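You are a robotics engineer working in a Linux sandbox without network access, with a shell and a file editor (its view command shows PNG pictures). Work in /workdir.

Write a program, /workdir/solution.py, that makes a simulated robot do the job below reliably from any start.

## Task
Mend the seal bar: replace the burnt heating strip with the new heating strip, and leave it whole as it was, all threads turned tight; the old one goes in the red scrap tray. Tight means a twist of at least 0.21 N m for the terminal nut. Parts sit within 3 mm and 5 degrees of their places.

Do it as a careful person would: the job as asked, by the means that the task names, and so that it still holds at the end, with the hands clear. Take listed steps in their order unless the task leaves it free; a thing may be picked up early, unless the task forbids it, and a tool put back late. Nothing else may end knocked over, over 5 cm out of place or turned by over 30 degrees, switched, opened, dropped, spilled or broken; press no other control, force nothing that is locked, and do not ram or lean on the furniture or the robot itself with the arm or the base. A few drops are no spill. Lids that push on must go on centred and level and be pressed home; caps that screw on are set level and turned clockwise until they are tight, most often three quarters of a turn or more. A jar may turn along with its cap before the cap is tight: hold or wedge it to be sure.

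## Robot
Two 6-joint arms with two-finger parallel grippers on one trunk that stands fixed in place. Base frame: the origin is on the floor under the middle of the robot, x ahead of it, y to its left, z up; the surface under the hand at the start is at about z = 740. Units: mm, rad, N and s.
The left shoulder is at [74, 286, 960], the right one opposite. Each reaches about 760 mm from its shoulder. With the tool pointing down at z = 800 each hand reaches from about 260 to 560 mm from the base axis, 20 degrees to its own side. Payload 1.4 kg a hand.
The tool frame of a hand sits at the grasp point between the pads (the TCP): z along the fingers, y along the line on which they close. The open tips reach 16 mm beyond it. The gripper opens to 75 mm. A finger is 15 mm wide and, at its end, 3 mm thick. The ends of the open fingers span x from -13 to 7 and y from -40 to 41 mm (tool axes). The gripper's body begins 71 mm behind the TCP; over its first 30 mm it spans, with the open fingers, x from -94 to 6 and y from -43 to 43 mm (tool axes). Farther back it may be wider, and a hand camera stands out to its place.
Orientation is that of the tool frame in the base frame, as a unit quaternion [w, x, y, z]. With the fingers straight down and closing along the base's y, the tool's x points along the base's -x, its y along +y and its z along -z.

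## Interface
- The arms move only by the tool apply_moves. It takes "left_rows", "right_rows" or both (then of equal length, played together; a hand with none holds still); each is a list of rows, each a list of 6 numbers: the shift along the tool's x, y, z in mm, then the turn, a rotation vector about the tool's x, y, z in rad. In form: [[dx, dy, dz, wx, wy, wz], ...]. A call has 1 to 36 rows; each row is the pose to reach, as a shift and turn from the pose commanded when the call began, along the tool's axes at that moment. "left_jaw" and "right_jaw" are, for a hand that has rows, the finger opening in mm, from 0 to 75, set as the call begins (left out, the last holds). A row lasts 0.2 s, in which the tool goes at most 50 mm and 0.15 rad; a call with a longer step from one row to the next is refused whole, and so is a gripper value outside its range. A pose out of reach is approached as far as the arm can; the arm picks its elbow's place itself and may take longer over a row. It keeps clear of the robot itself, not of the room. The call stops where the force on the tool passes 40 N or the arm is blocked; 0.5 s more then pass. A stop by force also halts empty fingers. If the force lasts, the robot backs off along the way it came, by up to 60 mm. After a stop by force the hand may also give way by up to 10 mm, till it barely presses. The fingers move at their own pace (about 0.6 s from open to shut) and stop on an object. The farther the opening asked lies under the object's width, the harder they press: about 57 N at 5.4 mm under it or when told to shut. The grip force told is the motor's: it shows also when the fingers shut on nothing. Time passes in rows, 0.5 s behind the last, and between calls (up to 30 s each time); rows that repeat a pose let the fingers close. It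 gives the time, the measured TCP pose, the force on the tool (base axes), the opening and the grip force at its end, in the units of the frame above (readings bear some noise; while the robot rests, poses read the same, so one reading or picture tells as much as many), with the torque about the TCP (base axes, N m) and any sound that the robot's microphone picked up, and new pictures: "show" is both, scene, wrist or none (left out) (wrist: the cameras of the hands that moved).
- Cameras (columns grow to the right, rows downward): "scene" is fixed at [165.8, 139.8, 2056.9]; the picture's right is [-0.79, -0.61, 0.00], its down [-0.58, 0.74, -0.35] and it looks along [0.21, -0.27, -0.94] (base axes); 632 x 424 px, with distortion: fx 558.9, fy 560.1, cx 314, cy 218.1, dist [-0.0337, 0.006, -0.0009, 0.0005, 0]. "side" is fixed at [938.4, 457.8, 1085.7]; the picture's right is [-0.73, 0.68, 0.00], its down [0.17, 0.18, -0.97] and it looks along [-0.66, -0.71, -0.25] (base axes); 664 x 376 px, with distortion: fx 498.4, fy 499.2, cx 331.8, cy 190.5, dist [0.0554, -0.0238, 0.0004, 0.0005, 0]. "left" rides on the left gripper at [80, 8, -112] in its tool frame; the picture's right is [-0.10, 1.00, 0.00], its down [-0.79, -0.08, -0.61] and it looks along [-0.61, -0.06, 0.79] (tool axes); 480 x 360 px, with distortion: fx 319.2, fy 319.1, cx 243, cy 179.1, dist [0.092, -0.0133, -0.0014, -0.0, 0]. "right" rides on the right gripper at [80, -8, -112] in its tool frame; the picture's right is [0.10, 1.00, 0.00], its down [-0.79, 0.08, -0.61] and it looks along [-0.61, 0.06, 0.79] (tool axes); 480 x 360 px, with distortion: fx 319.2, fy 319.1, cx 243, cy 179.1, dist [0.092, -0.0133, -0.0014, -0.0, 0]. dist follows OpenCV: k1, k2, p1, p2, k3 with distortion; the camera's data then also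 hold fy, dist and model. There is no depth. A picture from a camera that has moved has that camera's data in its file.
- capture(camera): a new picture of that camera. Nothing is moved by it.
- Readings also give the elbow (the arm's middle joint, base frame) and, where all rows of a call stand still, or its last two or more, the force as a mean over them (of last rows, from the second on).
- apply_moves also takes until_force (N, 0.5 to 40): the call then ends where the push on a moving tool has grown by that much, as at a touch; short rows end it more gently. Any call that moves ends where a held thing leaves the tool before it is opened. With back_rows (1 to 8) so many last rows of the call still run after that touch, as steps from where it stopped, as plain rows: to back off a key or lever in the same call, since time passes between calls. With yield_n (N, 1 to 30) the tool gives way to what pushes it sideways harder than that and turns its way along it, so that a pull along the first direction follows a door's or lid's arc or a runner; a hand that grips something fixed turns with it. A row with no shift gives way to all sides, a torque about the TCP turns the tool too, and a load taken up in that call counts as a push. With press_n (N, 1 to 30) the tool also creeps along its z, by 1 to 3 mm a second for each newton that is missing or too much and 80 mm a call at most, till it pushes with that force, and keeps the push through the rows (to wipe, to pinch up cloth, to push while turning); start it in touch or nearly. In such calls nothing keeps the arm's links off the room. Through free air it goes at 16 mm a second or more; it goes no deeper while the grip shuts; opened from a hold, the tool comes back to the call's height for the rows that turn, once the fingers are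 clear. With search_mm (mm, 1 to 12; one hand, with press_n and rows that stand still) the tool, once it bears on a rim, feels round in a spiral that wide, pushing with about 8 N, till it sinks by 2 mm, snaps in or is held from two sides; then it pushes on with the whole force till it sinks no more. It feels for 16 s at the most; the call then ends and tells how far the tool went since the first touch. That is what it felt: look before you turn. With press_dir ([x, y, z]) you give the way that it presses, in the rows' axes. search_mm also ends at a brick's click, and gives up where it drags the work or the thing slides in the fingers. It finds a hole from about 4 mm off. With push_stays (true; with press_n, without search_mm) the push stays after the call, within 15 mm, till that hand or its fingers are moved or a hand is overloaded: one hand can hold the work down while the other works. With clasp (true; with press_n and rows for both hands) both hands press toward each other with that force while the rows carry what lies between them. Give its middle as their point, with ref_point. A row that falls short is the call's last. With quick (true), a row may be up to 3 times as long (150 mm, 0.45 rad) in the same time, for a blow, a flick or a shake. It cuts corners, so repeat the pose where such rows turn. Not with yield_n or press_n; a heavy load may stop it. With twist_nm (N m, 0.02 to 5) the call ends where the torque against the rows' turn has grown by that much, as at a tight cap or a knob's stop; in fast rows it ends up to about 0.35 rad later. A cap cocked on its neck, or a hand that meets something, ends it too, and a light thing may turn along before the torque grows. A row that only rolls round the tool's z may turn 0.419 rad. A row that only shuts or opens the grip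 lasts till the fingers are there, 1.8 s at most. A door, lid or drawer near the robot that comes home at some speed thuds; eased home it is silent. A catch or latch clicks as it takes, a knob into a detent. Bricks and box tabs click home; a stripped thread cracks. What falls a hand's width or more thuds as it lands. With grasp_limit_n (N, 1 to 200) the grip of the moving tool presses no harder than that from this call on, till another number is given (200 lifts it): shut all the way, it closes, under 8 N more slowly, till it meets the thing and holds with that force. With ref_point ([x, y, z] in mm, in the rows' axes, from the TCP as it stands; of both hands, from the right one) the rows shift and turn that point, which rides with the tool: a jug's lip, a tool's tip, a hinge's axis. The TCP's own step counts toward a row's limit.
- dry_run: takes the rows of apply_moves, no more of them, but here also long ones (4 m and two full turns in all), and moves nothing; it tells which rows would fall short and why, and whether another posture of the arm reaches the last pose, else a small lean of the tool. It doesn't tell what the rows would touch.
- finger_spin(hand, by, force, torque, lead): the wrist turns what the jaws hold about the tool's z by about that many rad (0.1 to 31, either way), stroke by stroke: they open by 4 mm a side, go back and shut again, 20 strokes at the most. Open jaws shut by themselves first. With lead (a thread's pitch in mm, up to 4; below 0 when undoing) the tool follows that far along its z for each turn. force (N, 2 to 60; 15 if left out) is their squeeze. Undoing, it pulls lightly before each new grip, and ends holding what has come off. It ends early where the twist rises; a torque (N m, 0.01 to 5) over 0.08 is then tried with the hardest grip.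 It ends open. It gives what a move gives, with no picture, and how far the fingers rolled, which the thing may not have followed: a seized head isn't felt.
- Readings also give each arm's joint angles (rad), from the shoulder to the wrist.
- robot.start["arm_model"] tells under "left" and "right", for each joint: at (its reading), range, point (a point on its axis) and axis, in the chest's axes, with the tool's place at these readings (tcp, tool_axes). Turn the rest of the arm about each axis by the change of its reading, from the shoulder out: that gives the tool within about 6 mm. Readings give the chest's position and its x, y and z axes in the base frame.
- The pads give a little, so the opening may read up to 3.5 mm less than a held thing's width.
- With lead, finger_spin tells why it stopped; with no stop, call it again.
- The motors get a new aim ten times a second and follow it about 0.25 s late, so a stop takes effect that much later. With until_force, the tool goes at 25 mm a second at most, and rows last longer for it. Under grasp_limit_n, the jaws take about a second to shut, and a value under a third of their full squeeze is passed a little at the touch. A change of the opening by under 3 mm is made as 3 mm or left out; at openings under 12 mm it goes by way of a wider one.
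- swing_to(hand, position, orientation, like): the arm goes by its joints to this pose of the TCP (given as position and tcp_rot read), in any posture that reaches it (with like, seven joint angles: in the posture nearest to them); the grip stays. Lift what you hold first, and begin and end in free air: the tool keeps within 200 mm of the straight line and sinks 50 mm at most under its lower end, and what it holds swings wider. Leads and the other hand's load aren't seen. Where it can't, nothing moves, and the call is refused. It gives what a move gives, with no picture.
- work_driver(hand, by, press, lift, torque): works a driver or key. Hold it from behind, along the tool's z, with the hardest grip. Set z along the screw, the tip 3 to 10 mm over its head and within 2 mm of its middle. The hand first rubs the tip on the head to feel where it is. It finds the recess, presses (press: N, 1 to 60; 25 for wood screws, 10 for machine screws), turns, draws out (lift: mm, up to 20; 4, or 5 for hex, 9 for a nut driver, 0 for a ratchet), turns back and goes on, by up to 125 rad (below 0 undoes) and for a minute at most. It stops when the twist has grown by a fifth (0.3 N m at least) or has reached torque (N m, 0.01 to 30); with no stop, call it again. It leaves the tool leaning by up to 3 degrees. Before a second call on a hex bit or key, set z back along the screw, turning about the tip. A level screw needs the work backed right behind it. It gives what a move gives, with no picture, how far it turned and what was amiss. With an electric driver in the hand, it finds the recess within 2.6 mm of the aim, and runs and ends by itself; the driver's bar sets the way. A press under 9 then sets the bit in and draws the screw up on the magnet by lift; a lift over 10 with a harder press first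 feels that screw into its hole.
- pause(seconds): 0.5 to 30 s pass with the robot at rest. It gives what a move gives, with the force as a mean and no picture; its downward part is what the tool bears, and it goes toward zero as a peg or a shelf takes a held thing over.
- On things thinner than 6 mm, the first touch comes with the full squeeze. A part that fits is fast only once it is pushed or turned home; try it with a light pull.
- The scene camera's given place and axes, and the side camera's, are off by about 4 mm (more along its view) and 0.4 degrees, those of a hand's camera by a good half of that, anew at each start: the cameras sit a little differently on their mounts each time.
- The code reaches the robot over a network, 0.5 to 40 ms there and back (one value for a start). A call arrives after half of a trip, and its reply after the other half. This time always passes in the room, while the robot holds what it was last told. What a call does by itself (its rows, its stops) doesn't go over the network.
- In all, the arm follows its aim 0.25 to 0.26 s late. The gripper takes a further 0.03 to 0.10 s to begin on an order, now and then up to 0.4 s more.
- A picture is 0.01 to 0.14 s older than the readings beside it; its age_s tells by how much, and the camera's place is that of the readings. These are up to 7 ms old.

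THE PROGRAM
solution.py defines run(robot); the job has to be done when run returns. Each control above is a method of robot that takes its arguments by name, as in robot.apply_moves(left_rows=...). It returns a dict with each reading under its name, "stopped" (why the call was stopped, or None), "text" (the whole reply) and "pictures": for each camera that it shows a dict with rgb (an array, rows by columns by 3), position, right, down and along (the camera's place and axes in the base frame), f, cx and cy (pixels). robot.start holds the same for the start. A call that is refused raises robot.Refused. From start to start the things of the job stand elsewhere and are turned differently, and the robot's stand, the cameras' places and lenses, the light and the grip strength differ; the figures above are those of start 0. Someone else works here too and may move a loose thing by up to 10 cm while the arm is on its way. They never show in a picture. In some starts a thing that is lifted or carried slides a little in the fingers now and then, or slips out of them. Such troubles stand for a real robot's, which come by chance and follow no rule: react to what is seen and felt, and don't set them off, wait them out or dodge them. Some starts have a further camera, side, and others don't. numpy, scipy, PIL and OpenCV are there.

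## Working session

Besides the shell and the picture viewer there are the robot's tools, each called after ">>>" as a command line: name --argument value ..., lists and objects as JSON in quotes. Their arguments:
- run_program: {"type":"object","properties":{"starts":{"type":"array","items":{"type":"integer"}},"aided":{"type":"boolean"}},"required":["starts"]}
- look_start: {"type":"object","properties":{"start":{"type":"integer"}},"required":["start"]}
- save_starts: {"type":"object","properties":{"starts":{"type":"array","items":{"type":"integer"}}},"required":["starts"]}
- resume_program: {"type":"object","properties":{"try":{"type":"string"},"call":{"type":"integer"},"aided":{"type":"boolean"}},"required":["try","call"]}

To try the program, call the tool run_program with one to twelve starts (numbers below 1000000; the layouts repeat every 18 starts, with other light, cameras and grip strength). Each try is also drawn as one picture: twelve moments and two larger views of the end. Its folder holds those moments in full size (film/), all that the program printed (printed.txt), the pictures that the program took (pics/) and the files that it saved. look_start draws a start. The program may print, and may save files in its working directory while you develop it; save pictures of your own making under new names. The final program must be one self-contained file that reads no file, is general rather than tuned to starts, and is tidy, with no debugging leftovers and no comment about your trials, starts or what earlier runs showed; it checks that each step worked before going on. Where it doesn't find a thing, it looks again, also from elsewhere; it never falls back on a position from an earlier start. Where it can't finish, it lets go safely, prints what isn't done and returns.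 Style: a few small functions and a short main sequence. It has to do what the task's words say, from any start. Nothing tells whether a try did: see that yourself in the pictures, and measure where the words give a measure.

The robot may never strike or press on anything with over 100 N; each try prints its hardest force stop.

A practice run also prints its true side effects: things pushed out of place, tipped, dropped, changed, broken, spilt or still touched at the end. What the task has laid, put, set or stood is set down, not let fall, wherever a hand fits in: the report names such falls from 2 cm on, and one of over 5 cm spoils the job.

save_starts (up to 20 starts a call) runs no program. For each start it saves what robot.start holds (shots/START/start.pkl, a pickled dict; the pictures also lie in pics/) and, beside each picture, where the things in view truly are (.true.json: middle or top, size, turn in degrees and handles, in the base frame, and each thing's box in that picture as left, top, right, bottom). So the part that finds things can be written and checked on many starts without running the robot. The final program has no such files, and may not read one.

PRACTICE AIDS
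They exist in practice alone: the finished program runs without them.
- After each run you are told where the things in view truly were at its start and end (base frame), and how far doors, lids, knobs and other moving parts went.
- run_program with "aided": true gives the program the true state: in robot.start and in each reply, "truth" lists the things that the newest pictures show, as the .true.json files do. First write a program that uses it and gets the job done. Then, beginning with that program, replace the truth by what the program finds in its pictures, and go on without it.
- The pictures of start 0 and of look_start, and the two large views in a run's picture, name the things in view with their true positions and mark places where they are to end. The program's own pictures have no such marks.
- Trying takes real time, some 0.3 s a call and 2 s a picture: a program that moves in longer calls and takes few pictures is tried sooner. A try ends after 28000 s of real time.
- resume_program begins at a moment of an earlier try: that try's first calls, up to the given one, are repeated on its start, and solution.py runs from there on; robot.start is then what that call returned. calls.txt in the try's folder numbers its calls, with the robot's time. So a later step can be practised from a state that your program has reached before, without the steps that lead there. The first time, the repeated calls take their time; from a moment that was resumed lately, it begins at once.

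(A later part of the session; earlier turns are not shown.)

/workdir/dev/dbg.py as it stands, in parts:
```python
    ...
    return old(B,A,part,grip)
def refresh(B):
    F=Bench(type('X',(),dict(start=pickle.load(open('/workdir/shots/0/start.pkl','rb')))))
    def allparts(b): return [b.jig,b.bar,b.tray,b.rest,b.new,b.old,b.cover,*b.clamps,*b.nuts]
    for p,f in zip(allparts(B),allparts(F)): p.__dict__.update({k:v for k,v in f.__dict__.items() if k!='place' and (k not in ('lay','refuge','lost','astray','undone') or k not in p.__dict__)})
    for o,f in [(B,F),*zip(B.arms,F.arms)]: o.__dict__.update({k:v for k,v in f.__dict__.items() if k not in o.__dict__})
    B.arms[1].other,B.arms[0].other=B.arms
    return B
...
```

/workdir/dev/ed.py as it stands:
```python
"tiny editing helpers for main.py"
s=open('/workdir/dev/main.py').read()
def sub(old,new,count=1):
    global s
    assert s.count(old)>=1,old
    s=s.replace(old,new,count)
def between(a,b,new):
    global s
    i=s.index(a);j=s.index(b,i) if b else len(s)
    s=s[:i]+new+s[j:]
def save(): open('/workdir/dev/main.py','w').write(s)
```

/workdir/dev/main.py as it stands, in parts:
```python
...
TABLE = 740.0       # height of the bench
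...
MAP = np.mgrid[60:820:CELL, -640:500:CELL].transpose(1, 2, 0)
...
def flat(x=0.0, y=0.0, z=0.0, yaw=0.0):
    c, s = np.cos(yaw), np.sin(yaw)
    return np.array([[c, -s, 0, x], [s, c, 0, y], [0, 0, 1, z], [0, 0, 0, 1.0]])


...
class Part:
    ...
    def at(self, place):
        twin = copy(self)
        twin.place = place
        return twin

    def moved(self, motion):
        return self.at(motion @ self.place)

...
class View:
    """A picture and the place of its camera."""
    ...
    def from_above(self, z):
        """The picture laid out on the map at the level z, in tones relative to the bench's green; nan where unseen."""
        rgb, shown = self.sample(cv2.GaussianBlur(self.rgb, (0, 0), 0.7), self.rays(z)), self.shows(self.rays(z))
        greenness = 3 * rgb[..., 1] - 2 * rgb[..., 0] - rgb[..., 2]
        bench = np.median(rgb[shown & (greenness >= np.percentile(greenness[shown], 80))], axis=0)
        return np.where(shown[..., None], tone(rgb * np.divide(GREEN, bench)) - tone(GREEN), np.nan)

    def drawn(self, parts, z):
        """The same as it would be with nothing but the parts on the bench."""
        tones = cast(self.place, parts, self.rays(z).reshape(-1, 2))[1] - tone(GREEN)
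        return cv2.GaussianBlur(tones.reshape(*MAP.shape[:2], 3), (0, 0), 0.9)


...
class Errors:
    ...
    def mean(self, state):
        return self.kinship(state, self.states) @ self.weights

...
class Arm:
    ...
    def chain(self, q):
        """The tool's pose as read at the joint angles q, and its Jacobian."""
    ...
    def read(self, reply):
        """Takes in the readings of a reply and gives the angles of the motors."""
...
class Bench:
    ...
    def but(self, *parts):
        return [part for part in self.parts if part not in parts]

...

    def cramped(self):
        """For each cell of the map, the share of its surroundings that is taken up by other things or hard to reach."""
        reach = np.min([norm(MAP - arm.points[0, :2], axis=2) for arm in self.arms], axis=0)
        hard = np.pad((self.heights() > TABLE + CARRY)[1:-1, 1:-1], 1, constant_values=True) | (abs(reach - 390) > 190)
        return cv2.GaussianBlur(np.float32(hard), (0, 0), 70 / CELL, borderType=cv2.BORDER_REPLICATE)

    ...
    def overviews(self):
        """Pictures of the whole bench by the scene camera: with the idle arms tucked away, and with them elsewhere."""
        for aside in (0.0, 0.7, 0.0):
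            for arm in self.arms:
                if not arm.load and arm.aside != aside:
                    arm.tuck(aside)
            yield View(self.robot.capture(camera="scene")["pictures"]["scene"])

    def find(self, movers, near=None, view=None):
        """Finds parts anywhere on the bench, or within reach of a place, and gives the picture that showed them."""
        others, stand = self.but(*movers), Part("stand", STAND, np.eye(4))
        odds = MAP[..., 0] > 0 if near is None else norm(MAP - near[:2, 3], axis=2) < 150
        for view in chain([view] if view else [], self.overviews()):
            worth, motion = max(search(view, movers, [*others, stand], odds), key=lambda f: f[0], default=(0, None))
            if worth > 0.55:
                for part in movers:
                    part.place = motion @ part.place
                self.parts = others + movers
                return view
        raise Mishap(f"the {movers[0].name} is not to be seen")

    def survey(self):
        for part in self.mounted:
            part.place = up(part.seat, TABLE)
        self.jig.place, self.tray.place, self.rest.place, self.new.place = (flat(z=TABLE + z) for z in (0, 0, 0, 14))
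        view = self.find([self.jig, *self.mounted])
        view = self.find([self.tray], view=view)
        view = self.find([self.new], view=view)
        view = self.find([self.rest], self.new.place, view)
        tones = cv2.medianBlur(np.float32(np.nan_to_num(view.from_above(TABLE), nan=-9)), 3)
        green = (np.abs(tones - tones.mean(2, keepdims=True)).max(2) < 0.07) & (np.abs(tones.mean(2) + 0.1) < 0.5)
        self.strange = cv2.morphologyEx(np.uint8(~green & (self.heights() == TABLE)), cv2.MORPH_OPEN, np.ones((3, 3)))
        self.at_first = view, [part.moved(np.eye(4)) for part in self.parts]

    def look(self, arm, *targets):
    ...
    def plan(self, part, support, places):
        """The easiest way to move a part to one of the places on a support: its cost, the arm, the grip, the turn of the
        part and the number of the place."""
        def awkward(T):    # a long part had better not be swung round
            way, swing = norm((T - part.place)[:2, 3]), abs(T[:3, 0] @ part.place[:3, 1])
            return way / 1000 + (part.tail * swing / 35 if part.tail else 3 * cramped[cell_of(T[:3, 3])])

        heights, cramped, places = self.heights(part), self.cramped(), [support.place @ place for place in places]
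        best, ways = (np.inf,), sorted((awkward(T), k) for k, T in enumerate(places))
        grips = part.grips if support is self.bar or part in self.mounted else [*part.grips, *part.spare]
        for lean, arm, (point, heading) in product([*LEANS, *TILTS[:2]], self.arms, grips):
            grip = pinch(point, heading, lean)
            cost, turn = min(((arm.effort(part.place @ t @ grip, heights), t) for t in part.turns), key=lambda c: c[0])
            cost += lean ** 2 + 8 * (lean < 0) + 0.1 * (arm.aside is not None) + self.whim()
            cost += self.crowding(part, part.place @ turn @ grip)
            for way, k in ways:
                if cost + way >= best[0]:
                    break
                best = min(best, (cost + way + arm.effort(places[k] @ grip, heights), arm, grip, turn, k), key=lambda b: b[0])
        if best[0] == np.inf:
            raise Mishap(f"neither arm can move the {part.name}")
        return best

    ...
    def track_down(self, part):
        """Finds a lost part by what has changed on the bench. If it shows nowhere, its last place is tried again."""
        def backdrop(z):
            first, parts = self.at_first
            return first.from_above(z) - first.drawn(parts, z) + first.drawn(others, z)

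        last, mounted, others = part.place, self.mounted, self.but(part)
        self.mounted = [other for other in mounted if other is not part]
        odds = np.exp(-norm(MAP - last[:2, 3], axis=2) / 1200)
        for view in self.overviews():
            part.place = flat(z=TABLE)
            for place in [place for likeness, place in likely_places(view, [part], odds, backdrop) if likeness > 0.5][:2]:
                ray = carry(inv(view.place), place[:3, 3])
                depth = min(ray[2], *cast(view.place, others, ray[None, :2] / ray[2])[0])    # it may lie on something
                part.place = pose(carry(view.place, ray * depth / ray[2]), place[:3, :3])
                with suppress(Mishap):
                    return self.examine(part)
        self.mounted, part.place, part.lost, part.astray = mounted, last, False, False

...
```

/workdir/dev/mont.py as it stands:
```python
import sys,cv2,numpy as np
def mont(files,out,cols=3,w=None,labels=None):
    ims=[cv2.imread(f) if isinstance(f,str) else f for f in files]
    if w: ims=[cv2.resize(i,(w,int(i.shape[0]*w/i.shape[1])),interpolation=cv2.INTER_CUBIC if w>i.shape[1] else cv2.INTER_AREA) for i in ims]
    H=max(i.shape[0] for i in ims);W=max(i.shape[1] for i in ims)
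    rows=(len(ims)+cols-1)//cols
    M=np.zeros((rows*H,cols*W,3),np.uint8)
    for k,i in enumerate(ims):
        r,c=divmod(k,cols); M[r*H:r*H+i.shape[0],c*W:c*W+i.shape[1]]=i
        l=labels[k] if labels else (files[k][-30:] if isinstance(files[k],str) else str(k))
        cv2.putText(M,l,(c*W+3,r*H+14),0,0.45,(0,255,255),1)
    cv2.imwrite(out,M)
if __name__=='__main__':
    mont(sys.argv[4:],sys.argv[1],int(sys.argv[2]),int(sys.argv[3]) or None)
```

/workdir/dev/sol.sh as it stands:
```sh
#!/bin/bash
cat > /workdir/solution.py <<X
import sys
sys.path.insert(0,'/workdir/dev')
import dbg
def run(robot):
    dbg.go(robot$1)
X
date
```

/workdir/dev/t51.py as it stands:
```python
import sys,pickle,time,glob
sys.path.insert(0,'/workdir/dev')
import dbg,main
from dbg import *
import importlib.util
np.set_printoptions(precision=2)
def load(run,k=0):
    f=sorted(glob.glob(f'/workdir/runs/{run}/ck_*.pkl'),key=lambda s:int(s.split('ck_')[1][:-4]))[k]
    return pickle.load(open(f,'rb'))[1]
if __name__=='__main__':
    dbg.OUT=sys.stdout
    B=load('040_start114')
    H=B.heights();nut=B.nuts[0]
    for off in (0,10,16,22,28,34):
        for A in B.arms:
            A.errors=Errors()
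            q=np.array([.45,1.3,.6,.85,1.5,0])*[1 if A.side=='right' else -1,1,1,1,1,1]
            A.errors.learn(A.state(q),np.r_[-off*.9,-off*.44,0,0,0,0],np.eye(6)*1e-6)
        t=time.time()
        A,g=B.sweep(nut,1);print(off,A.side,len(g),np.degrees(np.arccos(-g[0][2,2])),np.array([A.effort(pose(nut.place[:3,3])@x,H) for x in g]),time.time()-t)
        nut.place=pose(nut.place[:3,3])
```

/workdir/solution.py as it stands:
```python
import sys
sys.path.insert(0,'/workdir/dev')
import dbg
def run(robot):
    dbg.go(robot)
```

```bash
cd /workdir/dev; cp main.py main_053a.py; cat > e1.py <<'X'
from ed import *
sub('''    def cramped(self):
        """For each cell of the map, the share of its surroundings that is taken up by other things or hard to reach."""
        reach = np.min([norm(MAP - arm.points[0, :2], axis=2) for arm in self.arms], axis=0)
''','''    def cramped(self, arm):
        """For each cell of the map, the share of its surroundings that is taken up by other things or hard to reach."""
        reach = norm(MAP - arm.points[0, :2], axis=2)
''')
sub('''        def awkward(T):    # a long part had better not be swung round
''','''        def awkward(T, cramped):    # a long part had better not be swung round
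''')
sub('''        heights, cramped, places = self.heights(part), self.cramped(), [support.place @ place for place in places]
        best, ways = (np.inf,), sorted((awkward(T), k) for k, T in enumerate(places))
''','''        def ranked(cramped):
            return sorted((awkward(T, cramped), k) for k, T in enumerate(places))

        heights, places = self.heights(part), [support.place @ place for place in places]
        best, ways = (np.inf,), {arm: ranked(self.cramped(arm)) for arm in self.arms}
''')
sub("            for way, k in ways:","            for way, k in ways[arm]:")
save()
X
python e1.py; timeout 570 python t68.py 052 | cut -c1-260
```

```text
052_start415 l30:1.3 r0:0.7 r38:1.6 r0:0.8 r22:5.9 r0:0.6 r0:0.7
  lamp [ 360. -430.]  158 000r0r00r00r0r0r0r0 
  lamp [ 300. -250.]   23 0010001000r19 (226 -210 19)r-14:18.2
   nut [540. 200.]   23 09000 (491 254 14)l22:11.9
   nut [ 360. -490.]  -45 00000 
052_start419 r0:0.2 l0:1.6 r0:0.4 l0:2.5 r30:5.9 r12:0.5 r30:0.8
  lamp [ 360. -130.]   23 000000000000 
  lamp [270. 320.]  -67 0079r99r589r9r99r (334 370 -74)l0:9.4 (227 384 -84)lx-14:45.9>l0:1.7 (326 347 -52)l12:12.7 (221 374 -75)lx-14:46.3>l0:1.7 (243 380 -63)l0:10.2 (209 323 -88)lx-30:51.7>l0:1.7 (210 259 -66)lx-30:54.1>l0:1.7 (244 384 -42)l12:13.9 (217 382 
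   nut [ 420. -100.]   23 00000 
   nut [270. 260.]  -67 08097 (248 346 -81)l0:9.6 (217 234 -41)l-14:18.5 (256 313 -53)l0:9.1
052_start420 r45:1.7 r0:0.6 r45:2.1 r0:0.9 r22:5.8 r0:0.5 r0:0.6
  lamp [ 570. -340.]  180 0900900r0090r0 (656 -324 -177)r38:17.5 (645 -308 -159)r38:17.4 (652 -327 -155)r45:17.5
  lamp [ 300. -220.]   45 0670r074r0r1r390 (282 -273 37)r0:8.0 (226 -180 42)rx-30:13.7>r0:0.3 (221 -268 57)r-30:10.0>r0:0.6 (273 -159 49)r12:9.5
   nut [ 450. -430.]  -23 000r00 
   nut [ 360. -340.]    0 00700 
052_start422 r45:1.6 r0:0.8 r38:1.6 r0:0.9 r38:5.8 r0:0.2 r38:0.8
  lamp [ 360. -460.]  158 000r00r000r0r000r 
  lamp [ 300. -280.]   23 011101000r011r (226 -240 19)rx-30:10.3>r0:0.5
   nut [ 360. -340.]  -23 00000 
   nut [ 330. -400.]  -23 00100 
052_start424 r0:0.3 l0:0.2 r0:0.7 l0:0.5 l22:6.0 l0:0.6 l12:0.9
  lamp [ 480. -250.]    0 000000000003 
  lamp [330. 170.]  -23 000000r4r0001r0 
   nut [ 420. -280.]    0 00000 
   nut [390. 200.]  -23 00000 
052_start425 l30:1.1 r0:0.7 r45:1.9 r0:1.1 r12:9.2 r0:0.3 r0:3.8
  lamp [ 360. -340.]  158 000r00r00r0r0003 
  lamp [ 330. -430.]  -45 00006030r0600 
   nut [480. 110.]   23 00040 
   nut [ 330. -280.]   23 00000 
052_start426 r12:0.2 l12:1.1 r0:0.8 l0:2.0 r30:9.3 l12:8.7 r30:4.2
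  lamp [ 480. -340.]    0 000r00000r0000 
  lamp [420. 170.]  -23 007777777777 (439 220 -2)l0:9.1 (412 219 -14)l0:9.1 (455 229 -33)l0:9.1 (466 208 -34)l0:9.1 (359 173 -43)l0:9.1 (330 165 -34)l0:9.1 (446 234 -37)l0:9.1 (321 173 -34)l0:9.1 (355 192 -23)l0:9.1 (462 214 -18)l0:9.1
   nut [ 480. -280.]    0 00000 
   nut [510. 200.]  -23 04000 
052_start428 r38:1.1 r0:0.5 r38:1.2 r0:0.8 r22:5.9 r0:0.7 r0:0.7
  lamp [ 450. -250.]  180 000000r000000r 
  lamp [ 330. -370.]  -23 00r000000000r0r 
   nut [ 390. -250.]   45 00000 
   nut [ 360. -310.]    0 00000 
052_start429 r38:0.9 r0:0.2 r38:1.0 r0:0.5 r0:6.4 r12:1.1 r0:0.9
  lamp [ 390. -400.]  158 0000001000r00 
  lamp [ 360. -460.]  -23 000000000000 
   nut [ 510. -250.]   45 00001 
   nut [ 420. -340.]    0 00000 
052_start437 r0:0.2 l12:0.8 r12:0.4 l0:1.2 r30:5.9 r12:0.5 r30:0.8
  lamp [ 450. -130.]   23 000000000000 
  lamp [450. 380.]   45 000r000r0r0r0r000 
   nut [ 390. -130.]   23 00000 
   nut [450. 320.]    0 07000 (376 359 -2)l0:8.5
```

```bash
cd /workdir; python dev/mont.py view/a419.png 2 700 runs/052_start419/pics/004_scene.png runs/052_start437/pics/004_scene.png
```

```text
(no output)
```

View /workdir/view/a419.png

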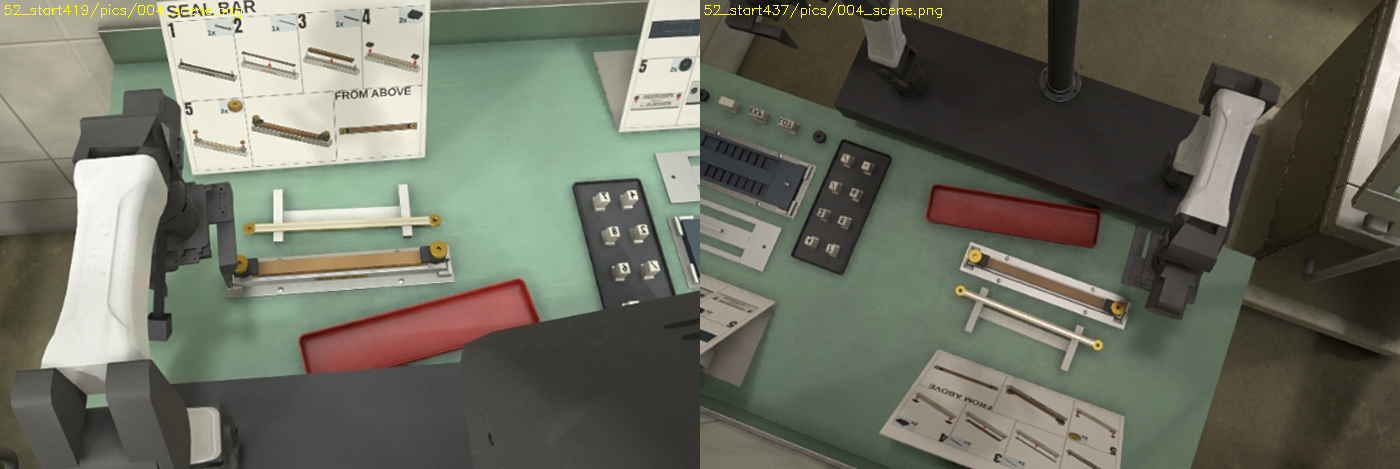

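```bash
cd /workdir/dev; cat > e1.py <<'X'
from ed import *
sub('''    def drawn(self, parts, z):
''','''    def bare(self):
        """The cells of the map in which the picture shows the bench itself."""
        tones = cv2.medianBlur(np.float32(np.nan_to_num(self.from_above(TABLE), nan=-9)), 3)
        return (np.abs(tones - tones.mean(2, keepdims=True)).max(2) < 0.07) & (np.abs(tones.mean(2) + 0.1) < 0.5)

    def drawn(self, parts, z):
''')
sub('''        """The same as it would be with nothing but the parts on the bench."""''','''        """The picture from above as it would be with nothing but the parts on the bench."""''')
sub('''    def find(self, movers, near=None, view=None):
        """Finds parts anywhere on the bench, or within reach of a place, and gives the picture that showed them."""
''','''    def find(self, movers, near=None, views=()):
        """Finds parts anywhere on the bench, or near a place: in the pictures given, or else in new ones."""
''')
sub("chain([view] if view else [], self.overviews())","chain(views, self.overviews())")
sub('''                self.parts = others + movers
                return view
''','''                self.parts = others + movers
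                return
''')
sub('''        view = self.find([self.jig, *self.mounted])
        view = self.find([self.tray], view=view)
        view = self.find([self.new], view=view)
        view = self.find([self.rest], self.new.place, view)
        tones = cv2.medianBlur(np.float32(np.nan_to_num(view.from_above(TABLE), nan=-9)), 3)
        green = (np.abs(tones - tones.mean(2, keepdims=True)).max(2) < 0.07) & (np.abs(tones.mean(2) + 0.1) < 0.5)
        self.strange = cv2.morphologyEx(np.uint8(~green & (self.heights() == TABLE)), cv2.MORPH_OPEN, np.ones((3, 3)))
        self.at_first = view, [part.moved(np.eye(4)) for part in self.parts]
''','''        views = list(self.overviews())
        for movers in [self.jig, *self.mounted], [self.tray], [self.new]:
            self.find(movers, views=views)
        self.find([self.rest], self.new.place, views)
        unknown = ~np.any([view.bare() for view in views], axis=0) & (self.heights() == TABLE)
        self.strange = cv2.morphologyEx(np.uint8(unknown), cv2.MORPH_OPEN, np.ones((3, 3)))
        self.at_first = views, [copy(part) for part in self.parts]
''')
sub('''        def backdrop(z):
            first, parts = self.at_first
            return first.from_above(z) - first.drawn(parts, z) + first.drawn(others, z)

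        last, mounted, others = part.place, self.mounted, self.but(part)
''','''        def backdrop(z):
            return first.from_above(z) - first.drawn(parts, z) + first.drawn(others, z)

        (firsts, parts), last, mounted, others = self.at_first, part.place, self.mounted, self.but(part)
''')
sub('''        for view in self.overviews():
            part.place = flat(z=TABLE)
''','''        for first, view in zip(firsts, self.overviews()):
            part.place = flat(z=TABLE)
''')
sub("[copy(part) for part in self.parts]","[part.at(part.place.copy()) for part in self.parts]")
save()
X
python e1.py; grep -n "at_first\|'find'\|'survey'" dbg.py; grep -n "'find'" -A8 dbg.py
```

```text
170:            B.at_first[0].slopes={}
```

```bash
cd /workdir/dev; python - <<'X'
s=open('dbg.py').read()
s=s.replace("            B.at_first[0].slopes={}\n","")
s=s.replace("def refresh(B):\n","""View.__getstate__=lambda v:{k:x for k,x in v.__dict__.items() if k not in ('rgb','slopes')}
def _set(v,d): v.__dict__.update(d,rgb=d['pic']['rgb'].astype(np.float32),slopes={})
View.__setstate__=_set
def refresh(B):
    if isinstance(B.at_first[0],View): B.at_first=[B.at_first[0]]*3,B.at_first[1]
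""")
open('dbg.py','w').write(s)
X
df -h /workdir | tail -1; ./sol.sh; python -c "
for s in (509,527,545,514,516,510,512,505,515,518,519,504): print(s,s%18)"
```

```text
/dev/vda        252G   11G   71G  13% /
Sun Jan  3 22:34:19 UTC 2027
509 5
527 5
545 5
514 10
516 12
510 6
512 8
505 1
515 11
518 14
519 15
504 0
```

>>> run_program --starts '[419,509,527,514,516,510,512,505,506,507,519,504]' --aided true

```text
start 419: the program ran to its end; ended at 1187 s after 468 calls; force stops 0; side effects: none; picture: runs/053_start419/film.png
truly, at the start (base frame, mm): new heating strip middle [436.0, 104.0, 756.0], turned -92.0 degrees; non-stick cover middle [356.0, 115.0, 775.0], turned -90.0 degrees; end clamp middle [356.0, 265.0, 787.0], turned -90.0 degrees; end clamp middle [356.0, -35.0, 787.0], turned 90.0 degrees; terminal nut middle [356.0, 273.0, 802.0], turned -90.0 degrees; terminal nut middle [356.0, -43.0, 802.0], turned -90.0 degrees; burnt heating strip middle [356.0, 115.0, 778.0], turned -90.0 degrees; scrap top [238.0, -4.0, 744.0], turned -79.0 degrees; red scrap tray middle [238.0, -4.0, 752.0], turned -79.0 degrees; seal bar middle [356.0, 115.0, 775.0], turned -90.0 degrees; strip rest middle [461.0, 104.0, 747.0], turned -92.0 degrees; dash type block middle [247.0, -348.0, 761.0], turned -90.0 degrees; figure six type block middle [313.0, -348.0, 761.0], turned -90.0 degrees; figure eight type block middle [379.0, -348.0, 761.0], turned -90.0 degrees; leaflet middle [659.0, 156.0, 873.0], turned -89.0 degrees; type tray middle [346.0, -373.0, 746.0], turned -90.0 degrees
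truly, at the end (base frame, mm): new heating strip middle [356.0, 115.0, 778.0], turned -90.0 degrees; non-stick cover middle [356.0, 115.0, 775.0], turned -90.0 degrees; end clamp middle [357.0, 265.0, 787.0], turned -90.0 degrees; end clamp middle [355.0, -36.0, 787.0], turned 90.0 degrees; terminal nut middle [357.0, 273.0, 802.0], turned -161.0 degrees; terminal nut middle [355.0, -43.0, 802.0], turned -167.0 degrees; burnt heating strip middle [237.0, -3.0, 746.0], turned -80.0 degrees; scrap top [234.0, -5.0, 744.0], turned -80.0 degrees; frame nut middle [216.0, -485.0, 748.0], turned 90.0 degrees; seal bar middle [356.0, 115.0, 775.0], turned -90.0 degrees; dash type block middle [247.0, -348.0, 761.0], turned -90.0 degrees; slash type block middle [313.0, -398.0, 761.0], turned -90.0 degrees; figure six type block middle [313.0, -348.0, 761.0], turned -90.0 degrees; strip rest middle [461.0, 104.0, 747.0], turned -92.0 degrees; type holder middle [346.0, -635.0, 761.0], turned -90.0 degrees; type tray middle [346.0, -373.0, 746.0], turned -90.0 degrees

start 509: the program ran to its end; ended at 1411 s after 594 calls; force stops 0; side effects: none; picture: runs/053_start509/film.png
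truly, at the start (base frame, mm): new heating strip middle [436.0, 104.0, 756.0], turned -92.0 degrees; non-stick cover middle [356.0, 115.0, 775.0], turned -90.0 degrees; end clamp middle [356.0, 265.0, 787.0], turned -90.0 degrees; end clamp middle [356.0, -35.0, 787.0], turned 90.0 degrees; terminal nut middle [356.0, 273.0, 802.0], turned -90.0 degrees; terminal nut middle [356.0, -43.0, 802.0], turned -90.0 degrees; scrap top [238.0, -4.0, 744.0], turned -79.0 degrees; red scrap tray middle [238.0, -4.0, 752.0], turned -79.0 degrees; seal bar middle [356.0, 115.0, 775.0], turned -90.0 degrees; strip rest middle [461.0, 104.0, 747.0], turned -92.0 degrees; leaflet middle [659.0, 156.0, 873.0], turned -89.0 degrees; figure six type block middle [313.0, -348.0, 761.0], turned -90.0 degrees; figure eight type block middle [379.0, -348.0, 761.0], turned -90.0 degrees; type tray middle [346.0, -373.0, 746.0], turned -90.0 degrees; figure seven type block middle [445.0, -348.0, 761.0], turned -90.0 degrees
truly, at the end (base frame, mm): new heating strip middle [355.0, 115.0, 778.0], turned -90.0 degrees; non-stick cover middle [355.0, 114.0, 775.0], turned -90.0 degrees; end clamp middle [357.0, 266.0, 787.0], turned -90.0 degrees; end clamp middle [355.0, -37.0, 787.0], turned 89.0 degrees; terminal nut middle [357.0, 273.0, 802.0], turned -153.0 degrees; terminal nut middle [355.0, -43.0, 802.0], turned -161.0 degrees; burnt heating strip middle [238.0, -2.0, 746.0], turned -79.0 degrees; scrap top [236.0, -5.0, 744.0], turned -80.0 degrees; frame nut middle [216.0, -485.0, 748.0], turned 90.0 degrees; slash type block middle [247.0, -398.0, 761.0], turned -90.0 degrees; seal bar middle [356.0, 115.0, 775.0], turned -90.0 degrees; dash type block middle [247.0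, -348.0, 761.0], turned -90.0 degrees; slash type block middle [313.0, -398.0, 761.0], turned -90.0 degrees; figure six type block middle [313.0, -348.0, 761.0], turned -90.0 degrees; strip rest middle [458.0, 105.0, 747.0], turned -93.0 degrees; type tray middle [346.0, -373.0, 746.0], turned -90.0 degrees
stopped in row 7 (right hand): the held thing left the tool; the commanded pose is now the measured one
stopped in row 1 (right hand): the held thing left the tool; the commanded pose is now the measured one
the clamp has turned under the nut
the clamp has turned under the nut

start 527: the program ran to its end; ended at 1241 s after 497 calls; force stops 0; side effects: none; picture: runs/053_start527/film.png
truly, at the start (base frame, mm): new heating strip middle [436.0, 105.0, 756.0], turned -92.0 degrees; non-stick cover middle [356.0, 115.0, 775.0], turned -90.0 degrees; end clamp middle [356.0, 266.0, 787.0], turned -90.0 degrees; end clamp middle [356.0, -35.0, 787.0], turned 90.0 degrees; terminal nut middle [356.0, 273.0, 802.0], turned -90.0 degrees; terminal nut middle [356.0, -43.0, 802.0], turned -90.0 degrees; scrap top [238.0, -4.0, 744.0], turned -79.0 degrees; slash type block middle [313.0, -398.0, 761.0], turned -90.0 degrees; figure six type block middle [313.0, -348.0, 761.0], turned -90.0 degrees; slash type block middle [247.0, -398.0, 761.0], turned -90.0 degrees; dash type block middle [247.0, -348.0, 761.0], turned -90.0 degrees; figure two type block middle [379.0, -398.0, 761.0], turned -90.0 degrees; figure eight type block middle [379.0, -348.0, 761.0], turned -90.0 degrees; type tray middle [346.0, -373.0, 746.0], turned -90.0 degrees; figure four type block middle [445.0, -398.0, 761.0], turned -90.0 degrees; figure seven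 type block middle [445.0, -348.0, 761.0], turned -90.0 degrees
truly, at the end (base frame, mm): new heating strip middle [356.0, 116.0, 778.0], turned -90.0 degrees; non-stick cover middle [357.0, 114.0, 775.0], turned -90.0 degrees; end clamp middle [357.0, 266.0, 787.0], turned -89.0 degrees; end clamp middle [356.0, -36.0, 787.0], turned 89.0 degrees; terminal nut middle [356.0, 274.0, 802.0], turned -156.0 degrees; terminal nut middle [355.0, -42.0, 802.0], turned -161.0 degrees; burnt heating strip middle [239.0, -3.0, 746.0], turned -79.0 degrees; scrap top [238.0, -4.0, 744.0], turned -79.0 degrees; frame nut middle [216.0, -485.0, 748.0], turned 90.0 degrees; slash type block middle [247.0, -398.0, 761.0], turned -90.0 degrees; dash type block middle [247.0, -348.0, 761.0], turned -90.0 degrees; seal bar middle [356.0, 116.0, 775.0], turned -90.0 degrees; slash type block middle [313.0, -398.0, 761.0], turned -90.0 degrees; figure six type block middle [313.0, -348.0, 761.0], turned -90.0 degrees; type tray middle [346.0, -373.0, 746.0], turned -90.0 degrees; strip rest middle [460.0, 104.0, 747.0], turned -92.0 degrees
the end clamp is not seen at its place

start 514: the program ran to its end; ended at 1183 s after 472 calls; force stops 0; side effects: none; picture: runs/053_start514/film.png
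truly, at the start (base frame, mm): new heating strip middle [484.0, 61.0, 756.0], turned -90.0 degrees; non-stick cover middle [406.0, -35.0, 775.0], turned -90.0 degrees; end clamp middle [406.0, 115.0, 787.0], turned -90.0 degrees; end clamp middle [406.0, -185.0, 787.0], turned 90.0 degrees; terminal nut middle [406.0, 123.0, 802.0], turned -90.0 degrees; terminal nut middle [406.0, -193.0, 802.0], turned -90.0 degrees; scrap top [296.0, -76.0, 744.0], turned -90.0 degrees; dash type block middle [297.0, -498.0, 761.0], turned -90.0 degrees; figure six type block middle [363.0, -498.0, 761.0], turned -90.0 degrees; slash type block middle [297.0, -548.0, 761.0], turned -90.0 degrees; slash type block middle [363.0, -548.0, 761.0], turned -90.0 degrees; figure eight type block middle [429.0, -498.0, 761.0], turned -90.0 degrees; type tray middle [396.0, -523.0, 746.0], turned -90.0 degrees; seal bar middle [406.0, -35.0, 775.0], turned -90.0 degrees; figure two type block middle [429.0, -548.0, 761.0], turned -90.0 degrees; frame nut middle [266.0, -635.0, 748.0], turned 90.0 degrees
truly, at the end (base frame, mm): new heating strip middle [407.0, -35.0, 778.0], turned -90.0 degrees; non-stick cover middle [407.0, -34.0, 775.0], turned -90.0 degrees; end clamp middle [406.0, 117.0, 787.0], turned -90.0 degrees; end clamp middle [406.0, -186.0, 787.0], turned 90.0 degrees; terminal nut middle [407.0, 124.0, 802.0], turned -146.0 degrees; terminal nut middle [406.0, -192.0, 802.0], turned -160.0 degrees; burnt heating strip middle [297.0, -75.0, 746.0], turned -91.0 degrees; scrap top [295.0, -76.0, 744.0], turned -90.0 degrees; dash type block middle [297.0, -498.0, 761.0], turned -90.0 degrees; slash type block middle [297.0, -548.0, 761.0], turned -90.0 degrees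; frame nut middle [266.0, -635.0, 748.0], turned 90.0 degrees; figure six type block middle [363.0, -498.0, 761.0], turned -90.0 degrees; slash type block middle [363.0, -548.0, 761.0], turned -90.0 degrees; type tray middle [396.0, -523.0, 746.0], turned -90.0 degrees; figure eight type block middle [429.0, -498.0, 761.0], turned -90.0 degrees; figure two type block middle [429.0, -548.0, 761.0], turned -90.0 degrees
stopped in row 5 (left hand): the held thing left the tool; the commanded pose is now the measured one

start 516: the program ran to its end; ended at 1205 s after 472 calls; force stops 0; side effects: none; picture: runs/053_start516/film.png
truly, at the start (base frame, mm): new heating strip middle [603.0, 47.0, 756.0], turned -78.0 degrees; non-stick cover middle [506.0, -35.0, 775.0], turned -90.0 degrees; end clamp middle [506.0, 115.0, 787.0], turned -90.0 degrees; end clamp middle [506.0, -185.0, 787.0], turned 90.0 degrees; terminal nut middle [506.0, 123.0, 802.0], turned -90.0 degrees; terminal nut middle [506.0, -193.0, 802.0], turned -90.0 degrees; burnt heating strip middle [506.0, -35.0, 778.0], turned -90.0 degrees; scrap top [370.0, -81.0, 744.0], turned -90.0 degrees; red scrap tray middle [370.0, -81.0, 752.0], turned -90.0 degrees; seal bar middle [506.0, -35.0, 775.0], turned -90.0 degrees; strip rest middle [628.0, 52.0, 747.0], turned -78.0 degrees
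truly, at the end (base frame, mm): new heating strip middle [507.0, -35.0, 778.0], turned -90.0 degrees; non-stick cover middle [507.0, -36.0, 775.0], turned -90.0 degrees; end clamp middle [506.0, 116.0, 787.0], turned -89.0 degrees; end clamp middle [506.0, -187.0, 787.0], turned 88.0 degrees; terminal nut middle [507.0, 123.0, 802.0], turned -151.0 degrees; terminal nut middle [505.0, -193.0, 802.0], turned -155.0 degrees; burnt heating strip middle [372.0, -80.0, 746.0], turned -90.0 degrees; scrap top [371.0, -83.0, 744.0], turned -90.0 degrees; slash type block middle [397.0, -548.0, 761.0], turned -90.0 degrees; frame nut middle [366.0, -635.0, 748.0], turned 90.0 degrees

start 510: the program ran to its end; ended at 575 s after 229 calls; force stops 0; side effects: sb clamp is still touched; picture: runs/053_start510/film.png
truly, at the start (base frame, mm): new heating strip middle [537.0, -245.0, 756.0], turned -132.0 degrees; non-stick cover middle [510.0, -135.0, 775.0], turned -135.0 degrees; end clamp middle [616.0, -29.0, 787.0], turned -135.0 degrees; end clamp middle [403.0, -242.0, 787.0], turned 45.0 degrees; terminal nut middle [622.0, -23.0, 802.0], turned -135.0 degrees; terminal nut middle [398.0, -247.0, 802.0], turned -135.0 degrees; scrap top [457.0, 7.0, 744.0], turned -137.0 degrees; seal bar middle [510.0, -135.0, 775.0], turned -135.0 degrees; dash type block middle [105.0, -385.0, 761.0], turned -135.0 degrees; strip rest middle [556.0, -261.0, 747.0], turned -132.0 degrees; figure eight type block middle [199.0, -479.0, 761.0], turned -135.0 degrees; type tray middle [158.0, -473.0, 746.0], turned -135.0 degrees; figure seven type block middle [245.0, -525.0, 761.0], turned -135.0 degrees; red scrap tray middle [457.0, 7.0, 752.0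], turned -137.0 degrees; figure two type block middle [163.0, -514.0, 761.0], turned -135.0 degrees; figure four type block middle [210.0, -561.0, 761.0], turned -135.0 degrees
truly, at the end (base frame, mm): new heating strip middle [537.0, -245.0, 756.0], turned -132.0 degrees; non-stick cover middle [511.0, -136.0, 775.0], turned -135.0 degrees; end clamp middle [412.0, -592.0, 747.0], turned 134.0 degrees; end clamp middle [404.0, -242.0, 787.0], turned 45.0 degrees; terminal nut middle [403.0, -404.0, 748.0], turned 73.0 degrees; terminal nut middle [362.0, -343.0, 748.0], turned 179.0 degrees; burnt heating strip middle [511.0, -136.0, 778.0], turned -135.0 degrees; scrap top [457.0, 7.0, 744.0], turned -137.0 degrees; figure seven type block middle [245.0, -525.0, 761.0], turned -135.0 degrees; figure four type block middle [210.0, -561.0, 761.0], turned -135.0 degrees; figure eight type block middle [199.0, -479.0, 761.0], turned -135.0 degrees; figure two type block middle [163.0, -514.0, 761.0], turned -135.0 degrees; type tray middle [158.0, -473.0, 746.0], turned -135.0 degrees; figure six type block middle [152.0, -432.0, 761.0], turned -135.0 degrees; strip rest middle [556.0, -261.0, 747.0], turned -132.0 degrees; dash type block middle [105.0, -385.0, 761.0], turned -135.0 degrees
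the end clamp has not got to its place
the end clamp has not got to its place
the end clamp has not got to its place
the end clamp has not got to its place
the end clamp has not got to its place
the end clamp has not got to its place
the end clamp has not got to its place
the end clamp has not got to its place
FAILED Mishap('giving up after 8 attempts')

start 512: the program ran to its end; ended at 1455 s after 567 calls; force stops 0; side effects: none; picture: runs/053_start512/film.png
truly, at the start (base frame, mm): new heating strip middle [470.0, -163.0, 756.0], turned -134.0 degrees; non-stick cover middle [439.0, -64.0, 775.0], turned -135.0 degrees; end clamp middle [546.0, 42.0, 787.0], turned -135.0 degrees; end clamp middle [333.0, -171.0, 787.0], turned 45.0 degrees; terminal nut middle [551.0, 47.0, 802.0], turned -135.0 degrees; terminal nut middle [327.0, -176.0, 802.0], turned -135.0 degrees; burnt heating strip middle [439.0, -64.0, 778.0], turned -135.0 degrees; scrap top [409.0, 74.0, 744.0], turned -138.0 degrees; figure seven type block middle [175.0, -455.0, 761.0], turned -135.0 degrees; figure four type block middle [139.0, -490.0, 761.0], turned -135.0 degrees; red scrap tray middle [409.0, 74.0, 752.0], turned -138.0 degrees; figure eight type block middle [128.0, -408.0, 761.0], turned -135.0 degrees; figure two type block middle [93.0, -443.0, 761.0], turned -135.0 degrees; seal bar middle [439.0, -64.0, 775.0], turned -135.0 degrees; type tray middle [87.0, -402.0, 746.0], turned -135.0 degrees; figure six type block middle [81.0, -361.0, 761.0], turned -135.0 degrees
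truly, at the end (base frame, mm): new heating strip middle [439.0, -65.0, 778.0], turned -135.0 degrees; non-stick cover middle [439.0, -66.0, 775.0], turned -135.0 degrees; end clamp middle [546.0, 42.0, 787.0], turned -136.0 degrees; end clamp middle [332.0, -172.0, 787.0], turned 45.0 degrees; terminal nut middle [551.0, 47.0, 802.0], turned 139.0 degrees; terminal nut middle [327.0, -176.0, 802.0], turned 142.0 degrees; burnt heating strip middle [409.0, 85.0, 746.0], turned -135.0 degrees; scrap top [409.0, 74.0, 744.0], turned -138.0 degrees; figure two type block middle [93.0, -443.0, 761.0], turned -135.0 degrees; figure four type block middle [139.0, -490.0, 761.0], turned -135.0 degrees; figure eight type block middle [128.0, -408.0, 761.0], turned -135.0 degrees; figure seven type block middle [175.0, -455.0, 761.0], turned -135.0 degrees; type tray middle [87.0, -402.0, 746.0], turned -135.0 degrees; figure six type block middle [81.0, -361.0, 761.0], turned -135.0 degrees; type holder middle [-98.0, -588.0, 761.0], turned -135.0 degrees; clamp frame middle [4.0, -690.0, 750.0], turned -135.0 degrees
the end clamp is not seen at its place
the new strip is not seen at its place
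the cover is not seen at its place
the end clamp is not seen at its place
the clamp has turned under the nut

start 505: the program ran to its end; ended at 1149 s after 460 calls; force stops 0; side effects: none; picture: runs/053_start505/film.png
truly, at the start (base frame, mm): new heating strip middle [451.0, -179.0, 756.0], turned -130.0 degrees; non-stick cover middle [439.0, -64.0, 775.0], turned -135.0 degrees; end clamp middle [546.0, 42.0, 787.0], turned -135.0 degrees; end clamp middle [333.0, -171.0, 787.0], turned 45.0 degrees; terminal nut middle [551.0, 47.0, 802.0], turned -135.0 degrees; terminal nut middle [327.0, -176.0, 802.0], turned -135.0 degrees; burnt heating strip middle [439.0, -64.0, 778.0], turned -135.0 degrees; scrap top [342.0, 28.0, 744.0], turned -135.0 degrees; red scrap tray middle [342.0, 28.0, 752.0], turned -135.0 degrees; seal bar middle [439.0, -64.0, 775.0], turned -135.0 degrees; strip rest middle [470.0, -195.0, 747.0], turned -130.0 degrees; figure eight type block middle [128.0, -408.0, 761.0], turned -135.0 degrees; figure seven type block middle [175.0, -455.0, 761.0], turned -135.0 degrees; leaflet middle [641.0, -307.0, 873.0], turned -131.0 degrees; type tray middle [87.0, -402.0, 746.0], turned -135.0 degrees
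truly, at the end (base frame, mm): new heating strip middle [439.0, -65.0, 778.0], turned -135.0 degrees; non-stick cover middle [441.0, -65.0, 775.0], turned -135.0 degrees; end clamp middle [546.0, 41.0, 787.0], turned -135.0 degrees; end clamp middle [332.0, -172.0, 787.0], turned 43.0 degrees; terminal nut middle [551.0, 46.0, 802.0], turned 145.0 degrees; terminal nut middle [327.0, -176.0, 802.0], turned 132.0 degrees; burnt heating strip middle [344.0, 27.0, 746.0], turned -136.0 degrees; scrap top [342.0, 27.0, 744.0], turned -135.0 degrees; figure four type block middle [139.0, -490.0, 761.0], turned -135.0 degrees; figure seven type block middle [175.0, -455.0, 761.0], turned -135.0 degrees; figure eight type block middle [128.0, -408.0, 761.0], turned -135.0 degrees; type tray middle [87.0, -402.0, 746.0], turned -135.0 degrees; type holder middle [-98.0, -588.0, 761.0], turned -135.0 degrees; clamp frame middle [4.0, -690.0, 750.0], turned -135.0 degrees; leaflet middle [145.0, -831.0, 873.0], turned -135.0 degrees; red scrap tray middle [342.0, 27.0, 752.0], turned -135.0 degrees

start 506: the program ran to its end; ended at 1239 s after 498 calls; force stops 0; side effects: sb leaflet on the floor; picture: runs/053_start506/film.png
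truly, at the start (base frame, mm): new heating strip middle [434.0, -194.0, 756.0], turned -136.0 degrees; non-stick cover middle [368.0, -135.0, 775.0], turned -135.0 degrees; end clamp middle [475.0, -29.0, 787.0], turned -135.0 degrees; end clamp middle [262.0, -242.0, 787.0], turned 45.0 degrees; terminal nut middle [480.0, -23.0, 802.0], turned -135.0 degrees; terminal nut middle [257.0, -247.0, 802.0], turned -135.0 degrees; scrap top [300.0, -38.0, 744.0], turned -140.0 degrees; red scrap tray middle [300.0, -38.0, 752.0], turned -140.0 degrees; seal bar middle [368.0, -135.0, 775.0], turned -135.0 degrees; strip rest middle [452.0, -212.0, 747.0], turned -136.0 degrees; leaflet middle [638.0, -306.0, 873.0], turned -145.0 degrees; figure eight type block middle [57.0, -479.0, 761.0], turned -135.0 degrees; figure seven type block middle [104.0, -525.0, 761.0], turned -135.0 degrees; type tray middle [16.0, -473.0, 746.0], turned -135.0 degrees
truly, at the end (base frame, mm): new heating strip middle [368.0, -135.0, 778.0], turned -135.0 degrees; non-stick cover middle [369.0, -136.0, 775.0], turned -135.0 degrees; end clamp middle [475.0, -29.0, 787.0], turned -136.0 degrees; end clamp middle [261.0, -242.0, 787.0], turned 46.0 degrees; terminal nut middle [480.0, -24.0, 802.0], turned 148.0 degrees; terminal nut middle [256.0, -247.0, 802.0], turned 177.0 degrees; burnt heating strip middle [299.0, -39.0, 746.0], turned -140.0 degrees; scrap top [301.0, -40.0, 744.0], turned -140.0 degrees; figure seven type block middle [104.0, -525.0, 761.0], turned -135.0 degrees; figure eight type block middle [57.0, -479.0, 761.0], turned -135.0 degrees; figure four type block middle [68.0, -561.0, 761.0], turned -135.0 degrees; figure two type block middle [22.0, -514.0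, 761.0], turned -135.0 degrees; type tray middle [16.0, -473.0, 746.0], turned -135.0 degrees; type holder middle [-169.0, -658.0, 761.0], turned -135.0 degrees; clamp frame middle [-67.0, -761.0, 750.0], turned -135.0 degrees; red scrap tray middle [301.0, -40.0, 752.0], turned -140.0 degrees
stopped in row 9 (right hand): the arm was blocked (forearm on something outside); the commanded pose is now the measured one
the new strip is not seen at its place
the end clamp is not seen at its place

start 507: the program ran to its end; ended at 1111 s after 444 calls; force stops 0; side effects: none; picture: runs/053_start507/film.png
truly, at the start (base frame, mm): new heating strip middle [423.0, -275.0, 756.0], turned -139.0 degrees; non-stick cover middle [368.0, -206.0, 775.0], turned -135.0 degrees; end clamp middle [475.0, -99.0, 787.0], turned -135.0 degrees; end clamp middle [262.0, -312.0, 787.0], turned 45.0 degrees; terminal nut middle [480.0, -94.0, 802.0], turned -135.0 degrees; terminal nut middle [257.0, -318.0, 802.0], turned -135.0 degrees; scrap top [294.0, -117.0, 744.0], turned -142.0 degrees; red scrap tray middle [294.0, -117.0, 752.0], turned -142.0 degrees; seal bar middle [368.0, -206.0, 775.0], turned -135.0 degrees; strip rest middle [440.0, -294.0, 747.0], turned -139.0 degrees; leaflet middle [584.0, -421.0, 873.0], turned -137.0 degrees; figure eight type block middle [57.0, -549.0, 761.0], turned -135.0 degrees; figure seven type block middle [104.0, -596.0, 761.0], turned -135.0 degrees; figure six type block middle [10.0, -503.0, 761.0], turned -135.0 degrees
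truly, at the end (base frame, mm): new heating strip middle [368.0, -206.0, 778.0], turned -135.0 degrees; non-stick cover middle [369.0, -206.0, 775.0], turned -135.0 degrees; end clamp middle [476.0, -100.0, 787.0], turned -135.0 degrees; end clamp middle [261.0, -313.0, 787.0], turned 45.0 degrees; terminal nut middle [480.0, -95.0, 802.0], turned 143.0 degrees; terminal nut middle [256.0, -318.0, 802.0], turned 141.0 degrees; burnt heating strip middle [294.0, -118.0, 746.0], turned -143.0 degrees; scrap top [294.0, -117.0, 744.0], turned -142.0 degrees; figure eight type block middle [57.0, -549.0, 761.0], turned -135.0 degrees; figure six type block middle [10.0, -503.0, 761.0], turned -135.0 degrees; figure seven type block middle [104.0, -596.0, 761.0], turned -135.0 degrees; figure two type block middle [22.0, -585.0, 761.0], turned -135.0 degrees; slash type block middle [-25.0, -538.0, 761.0], turned -135.0 degrees; type tray middle [16.0, -544.0, 746.0], turned -135.0 degrees; figure four type block middle [68.0, -631.0, 761.0], turned -135.0 degrees; slash type block middle [-72.0, -491.0, 761.0], turned -135.0 degrees

start 519: the program ran to its end; ended at 1173 s after 470 calls; force stops 0; side effects: none; picture: runs/053_start519/film.png
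truly, at the start (base frame, mm): new heating strip middle [596.0, -240.0, 756.0], turned -127.0 degrees; non-stick cover middle [474.0, -171.0, 775.0], turned -135.0 degrees; end clamp middle [581.0, -64.0, 787.0], turned -135.0 degrees; end clamp middle [368.0, -277.0, 787.0], turned 45.0 degrees; terminal nut middle [586.0, -59.0, 802.0], turned -135.0 degrees; terminal nut middle [363.0, -282.0, 802.0], turned -135.0 degrees; burnt heating strip middle [474.0, -171.0, 778.0], turned -135.0 degrees; scrap top [456.0, -1.0, 744.0], turned -130.0 degrees; seal bar middle [474.0, -171.0, 775.0], turned -135.0 degrees; red scrap tray middle [456.0, -1.0, 752.0], turned -130.0 degrees; strip rest middle [616.0, -255.0, 747.0], turned -127.0 degrees; figure six type block middle [117.0, -467.0, 761.0], turned -135.0 degrees; dash type block middle [70.0, -421.0, 761.0], turned -135.0 degrees; figure eight type block middle [163.0, -514.0, 761.0], turned -135.0 degrees; figure seven type block middle [210.0, -561.0, 761.0], turned -135.0 degrees; type tray middle [122.0, -508.0, 746.0], turned -135.0 degrees
truly, at the end (base frame, mm): new heating strip middle [475.0, -170.0, 778.0], turned -135.0 degrees; non-stick cover middle [474.0, -170.0, 775.0], turned -135.0 degrees; end clamp middle [582.0, -63.0, 787.0], turned -135.0 degrees; end clamp middle [368.0, -276.0, 787.0], turned 45.0 degrees; terminal nut middle [586.0, -58.0, 802.0], turned 29.0 degrees; terminal nut middle [363.0, -282.0, 802.0], turned 167.0 degrees; burnt heating strip middle [460.0, 0.0, 746.0], turned -130.0 degrees; scrap top [460.0, -3.0, 744.0], turned -129.0 degrees; slash type block middle [81.0, -503.0, 761.0], turned -135.0 degrees; figure six type block middle [117.0, -467.0, 761.0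], turned -135.0 degrees; dash type block middle [70.0, -421.0, 761.0], turned -135.0 degrees; figure two type block middle [128.0, -549.0, 761.0], turned -135.0 degrees; figure eight type block middle [163.0, -514.0, 761.0], turned -135.0 degrees; type tray middle [122.0, -508.0, 746.0], turned -135.0 degrees; figure four type block middle [175.0, -596.0, 761.0], turned -135.0 degrees; figure seven type block middle [210.0, -561.0, 761.0], turned -135.0 degrees

start 504: the program ran to its end; ended at 1228 s after 501 calls; force stops 0; side effects: none; picture: runs/053_start504/film.png
truly, at the start (base frame, mm): new heating strip middle [526.0, -239.0, 756.0], turned -132.0 degrees; non-stick cover middle [439.0, -206.0, 775.0], turned -135.0 degrees; end clamp middle [546.0, -99.0, 787.0], turned -135.0 degrees; end clamp middle [333.0, -312.0, 787.0], turned 45.0 degrees; terminal nut middle [551.0, -94.0, 802.0], turned -135.0 degrees; terminal nut middle [327.0, -318.0, 802.0], turned -135.0 degrees; scrap top [377.0, -72.0, 744.0], turned -139.0 degrees; red scrap tray middle [377.0, -72.0, 752.0], turned -139.0 degrees; seal bar middle [439.0, -206.0, 775.0], turned -135.0 degrees; strip rest middle [544.0, -256.0, 747.0], turned -132.0 degrees; figure six type block middle [81.0, -503.0, 761.0], turned -135.0 degrees; leaflet middle [582.0, -495.0, 873.0], turned -142.0 degrees; figure eight type block middle [128.0, -549.0, 761.0], turned -135.0 degrees; figure seven type block middle [175.0, -596.0, 761.0], turned -135.0 degrees; type tray middle [87.0, -544.0, 746.0], turned -135.0 degrees; slash type block middle [46.0, -538.0, 761.0], turned -135.0 degrees
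truly, at the end (base frame, mm): new heating strip middle [439.0, -206.0, 778.0], turned -135.0 degrees; non-stick cover middle [439.0, -207.0, 775.0], turned -135.0 degrees; end clamp middle [546.0, -101.0, 787.0], turned -134.0 degrees; end clamp middle [332.0, -313.0, 787.0], turned 46.0 degrees; terminal nut middle [551.0, -95.0, 802.0], turned -156.0 degrees; terminal nut middle [327.0, -318.0, 802.0], turned 170.0 degrees; burnt heating strip middle [378.0, -73.0, 746.0], turned -139.0 degrees; scrap top [377.0, -72.0, 744.0], turned -139.0 degrees; figure six type block middle [81.0, -503.0, 761.0], turned -135.0 degrees; slash type block middle [46.0, -538.0, 761.0], turned -135.0 degrees; figure eight type block middle [128.0, -549.0, 761.0], turned -135.0 degrees; slash type block middle [-1.0, -491.0, 761.0], turned -135.0 degrees; figure two type block middle [93.0, -585.0, 761.0], turned -135.0 degrees; type tray middle [87.0, -544.0, 746.0], turned -135.0 degrees; figure seven type block middle [175.0, -596.0, 761.0], turned -135.0 degrees; figure four type block middle [139.0, -631.0, 761.0], turned -135.0 degrees
the terminal nut is not seen at its place
the clamp has turned under the nut
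```

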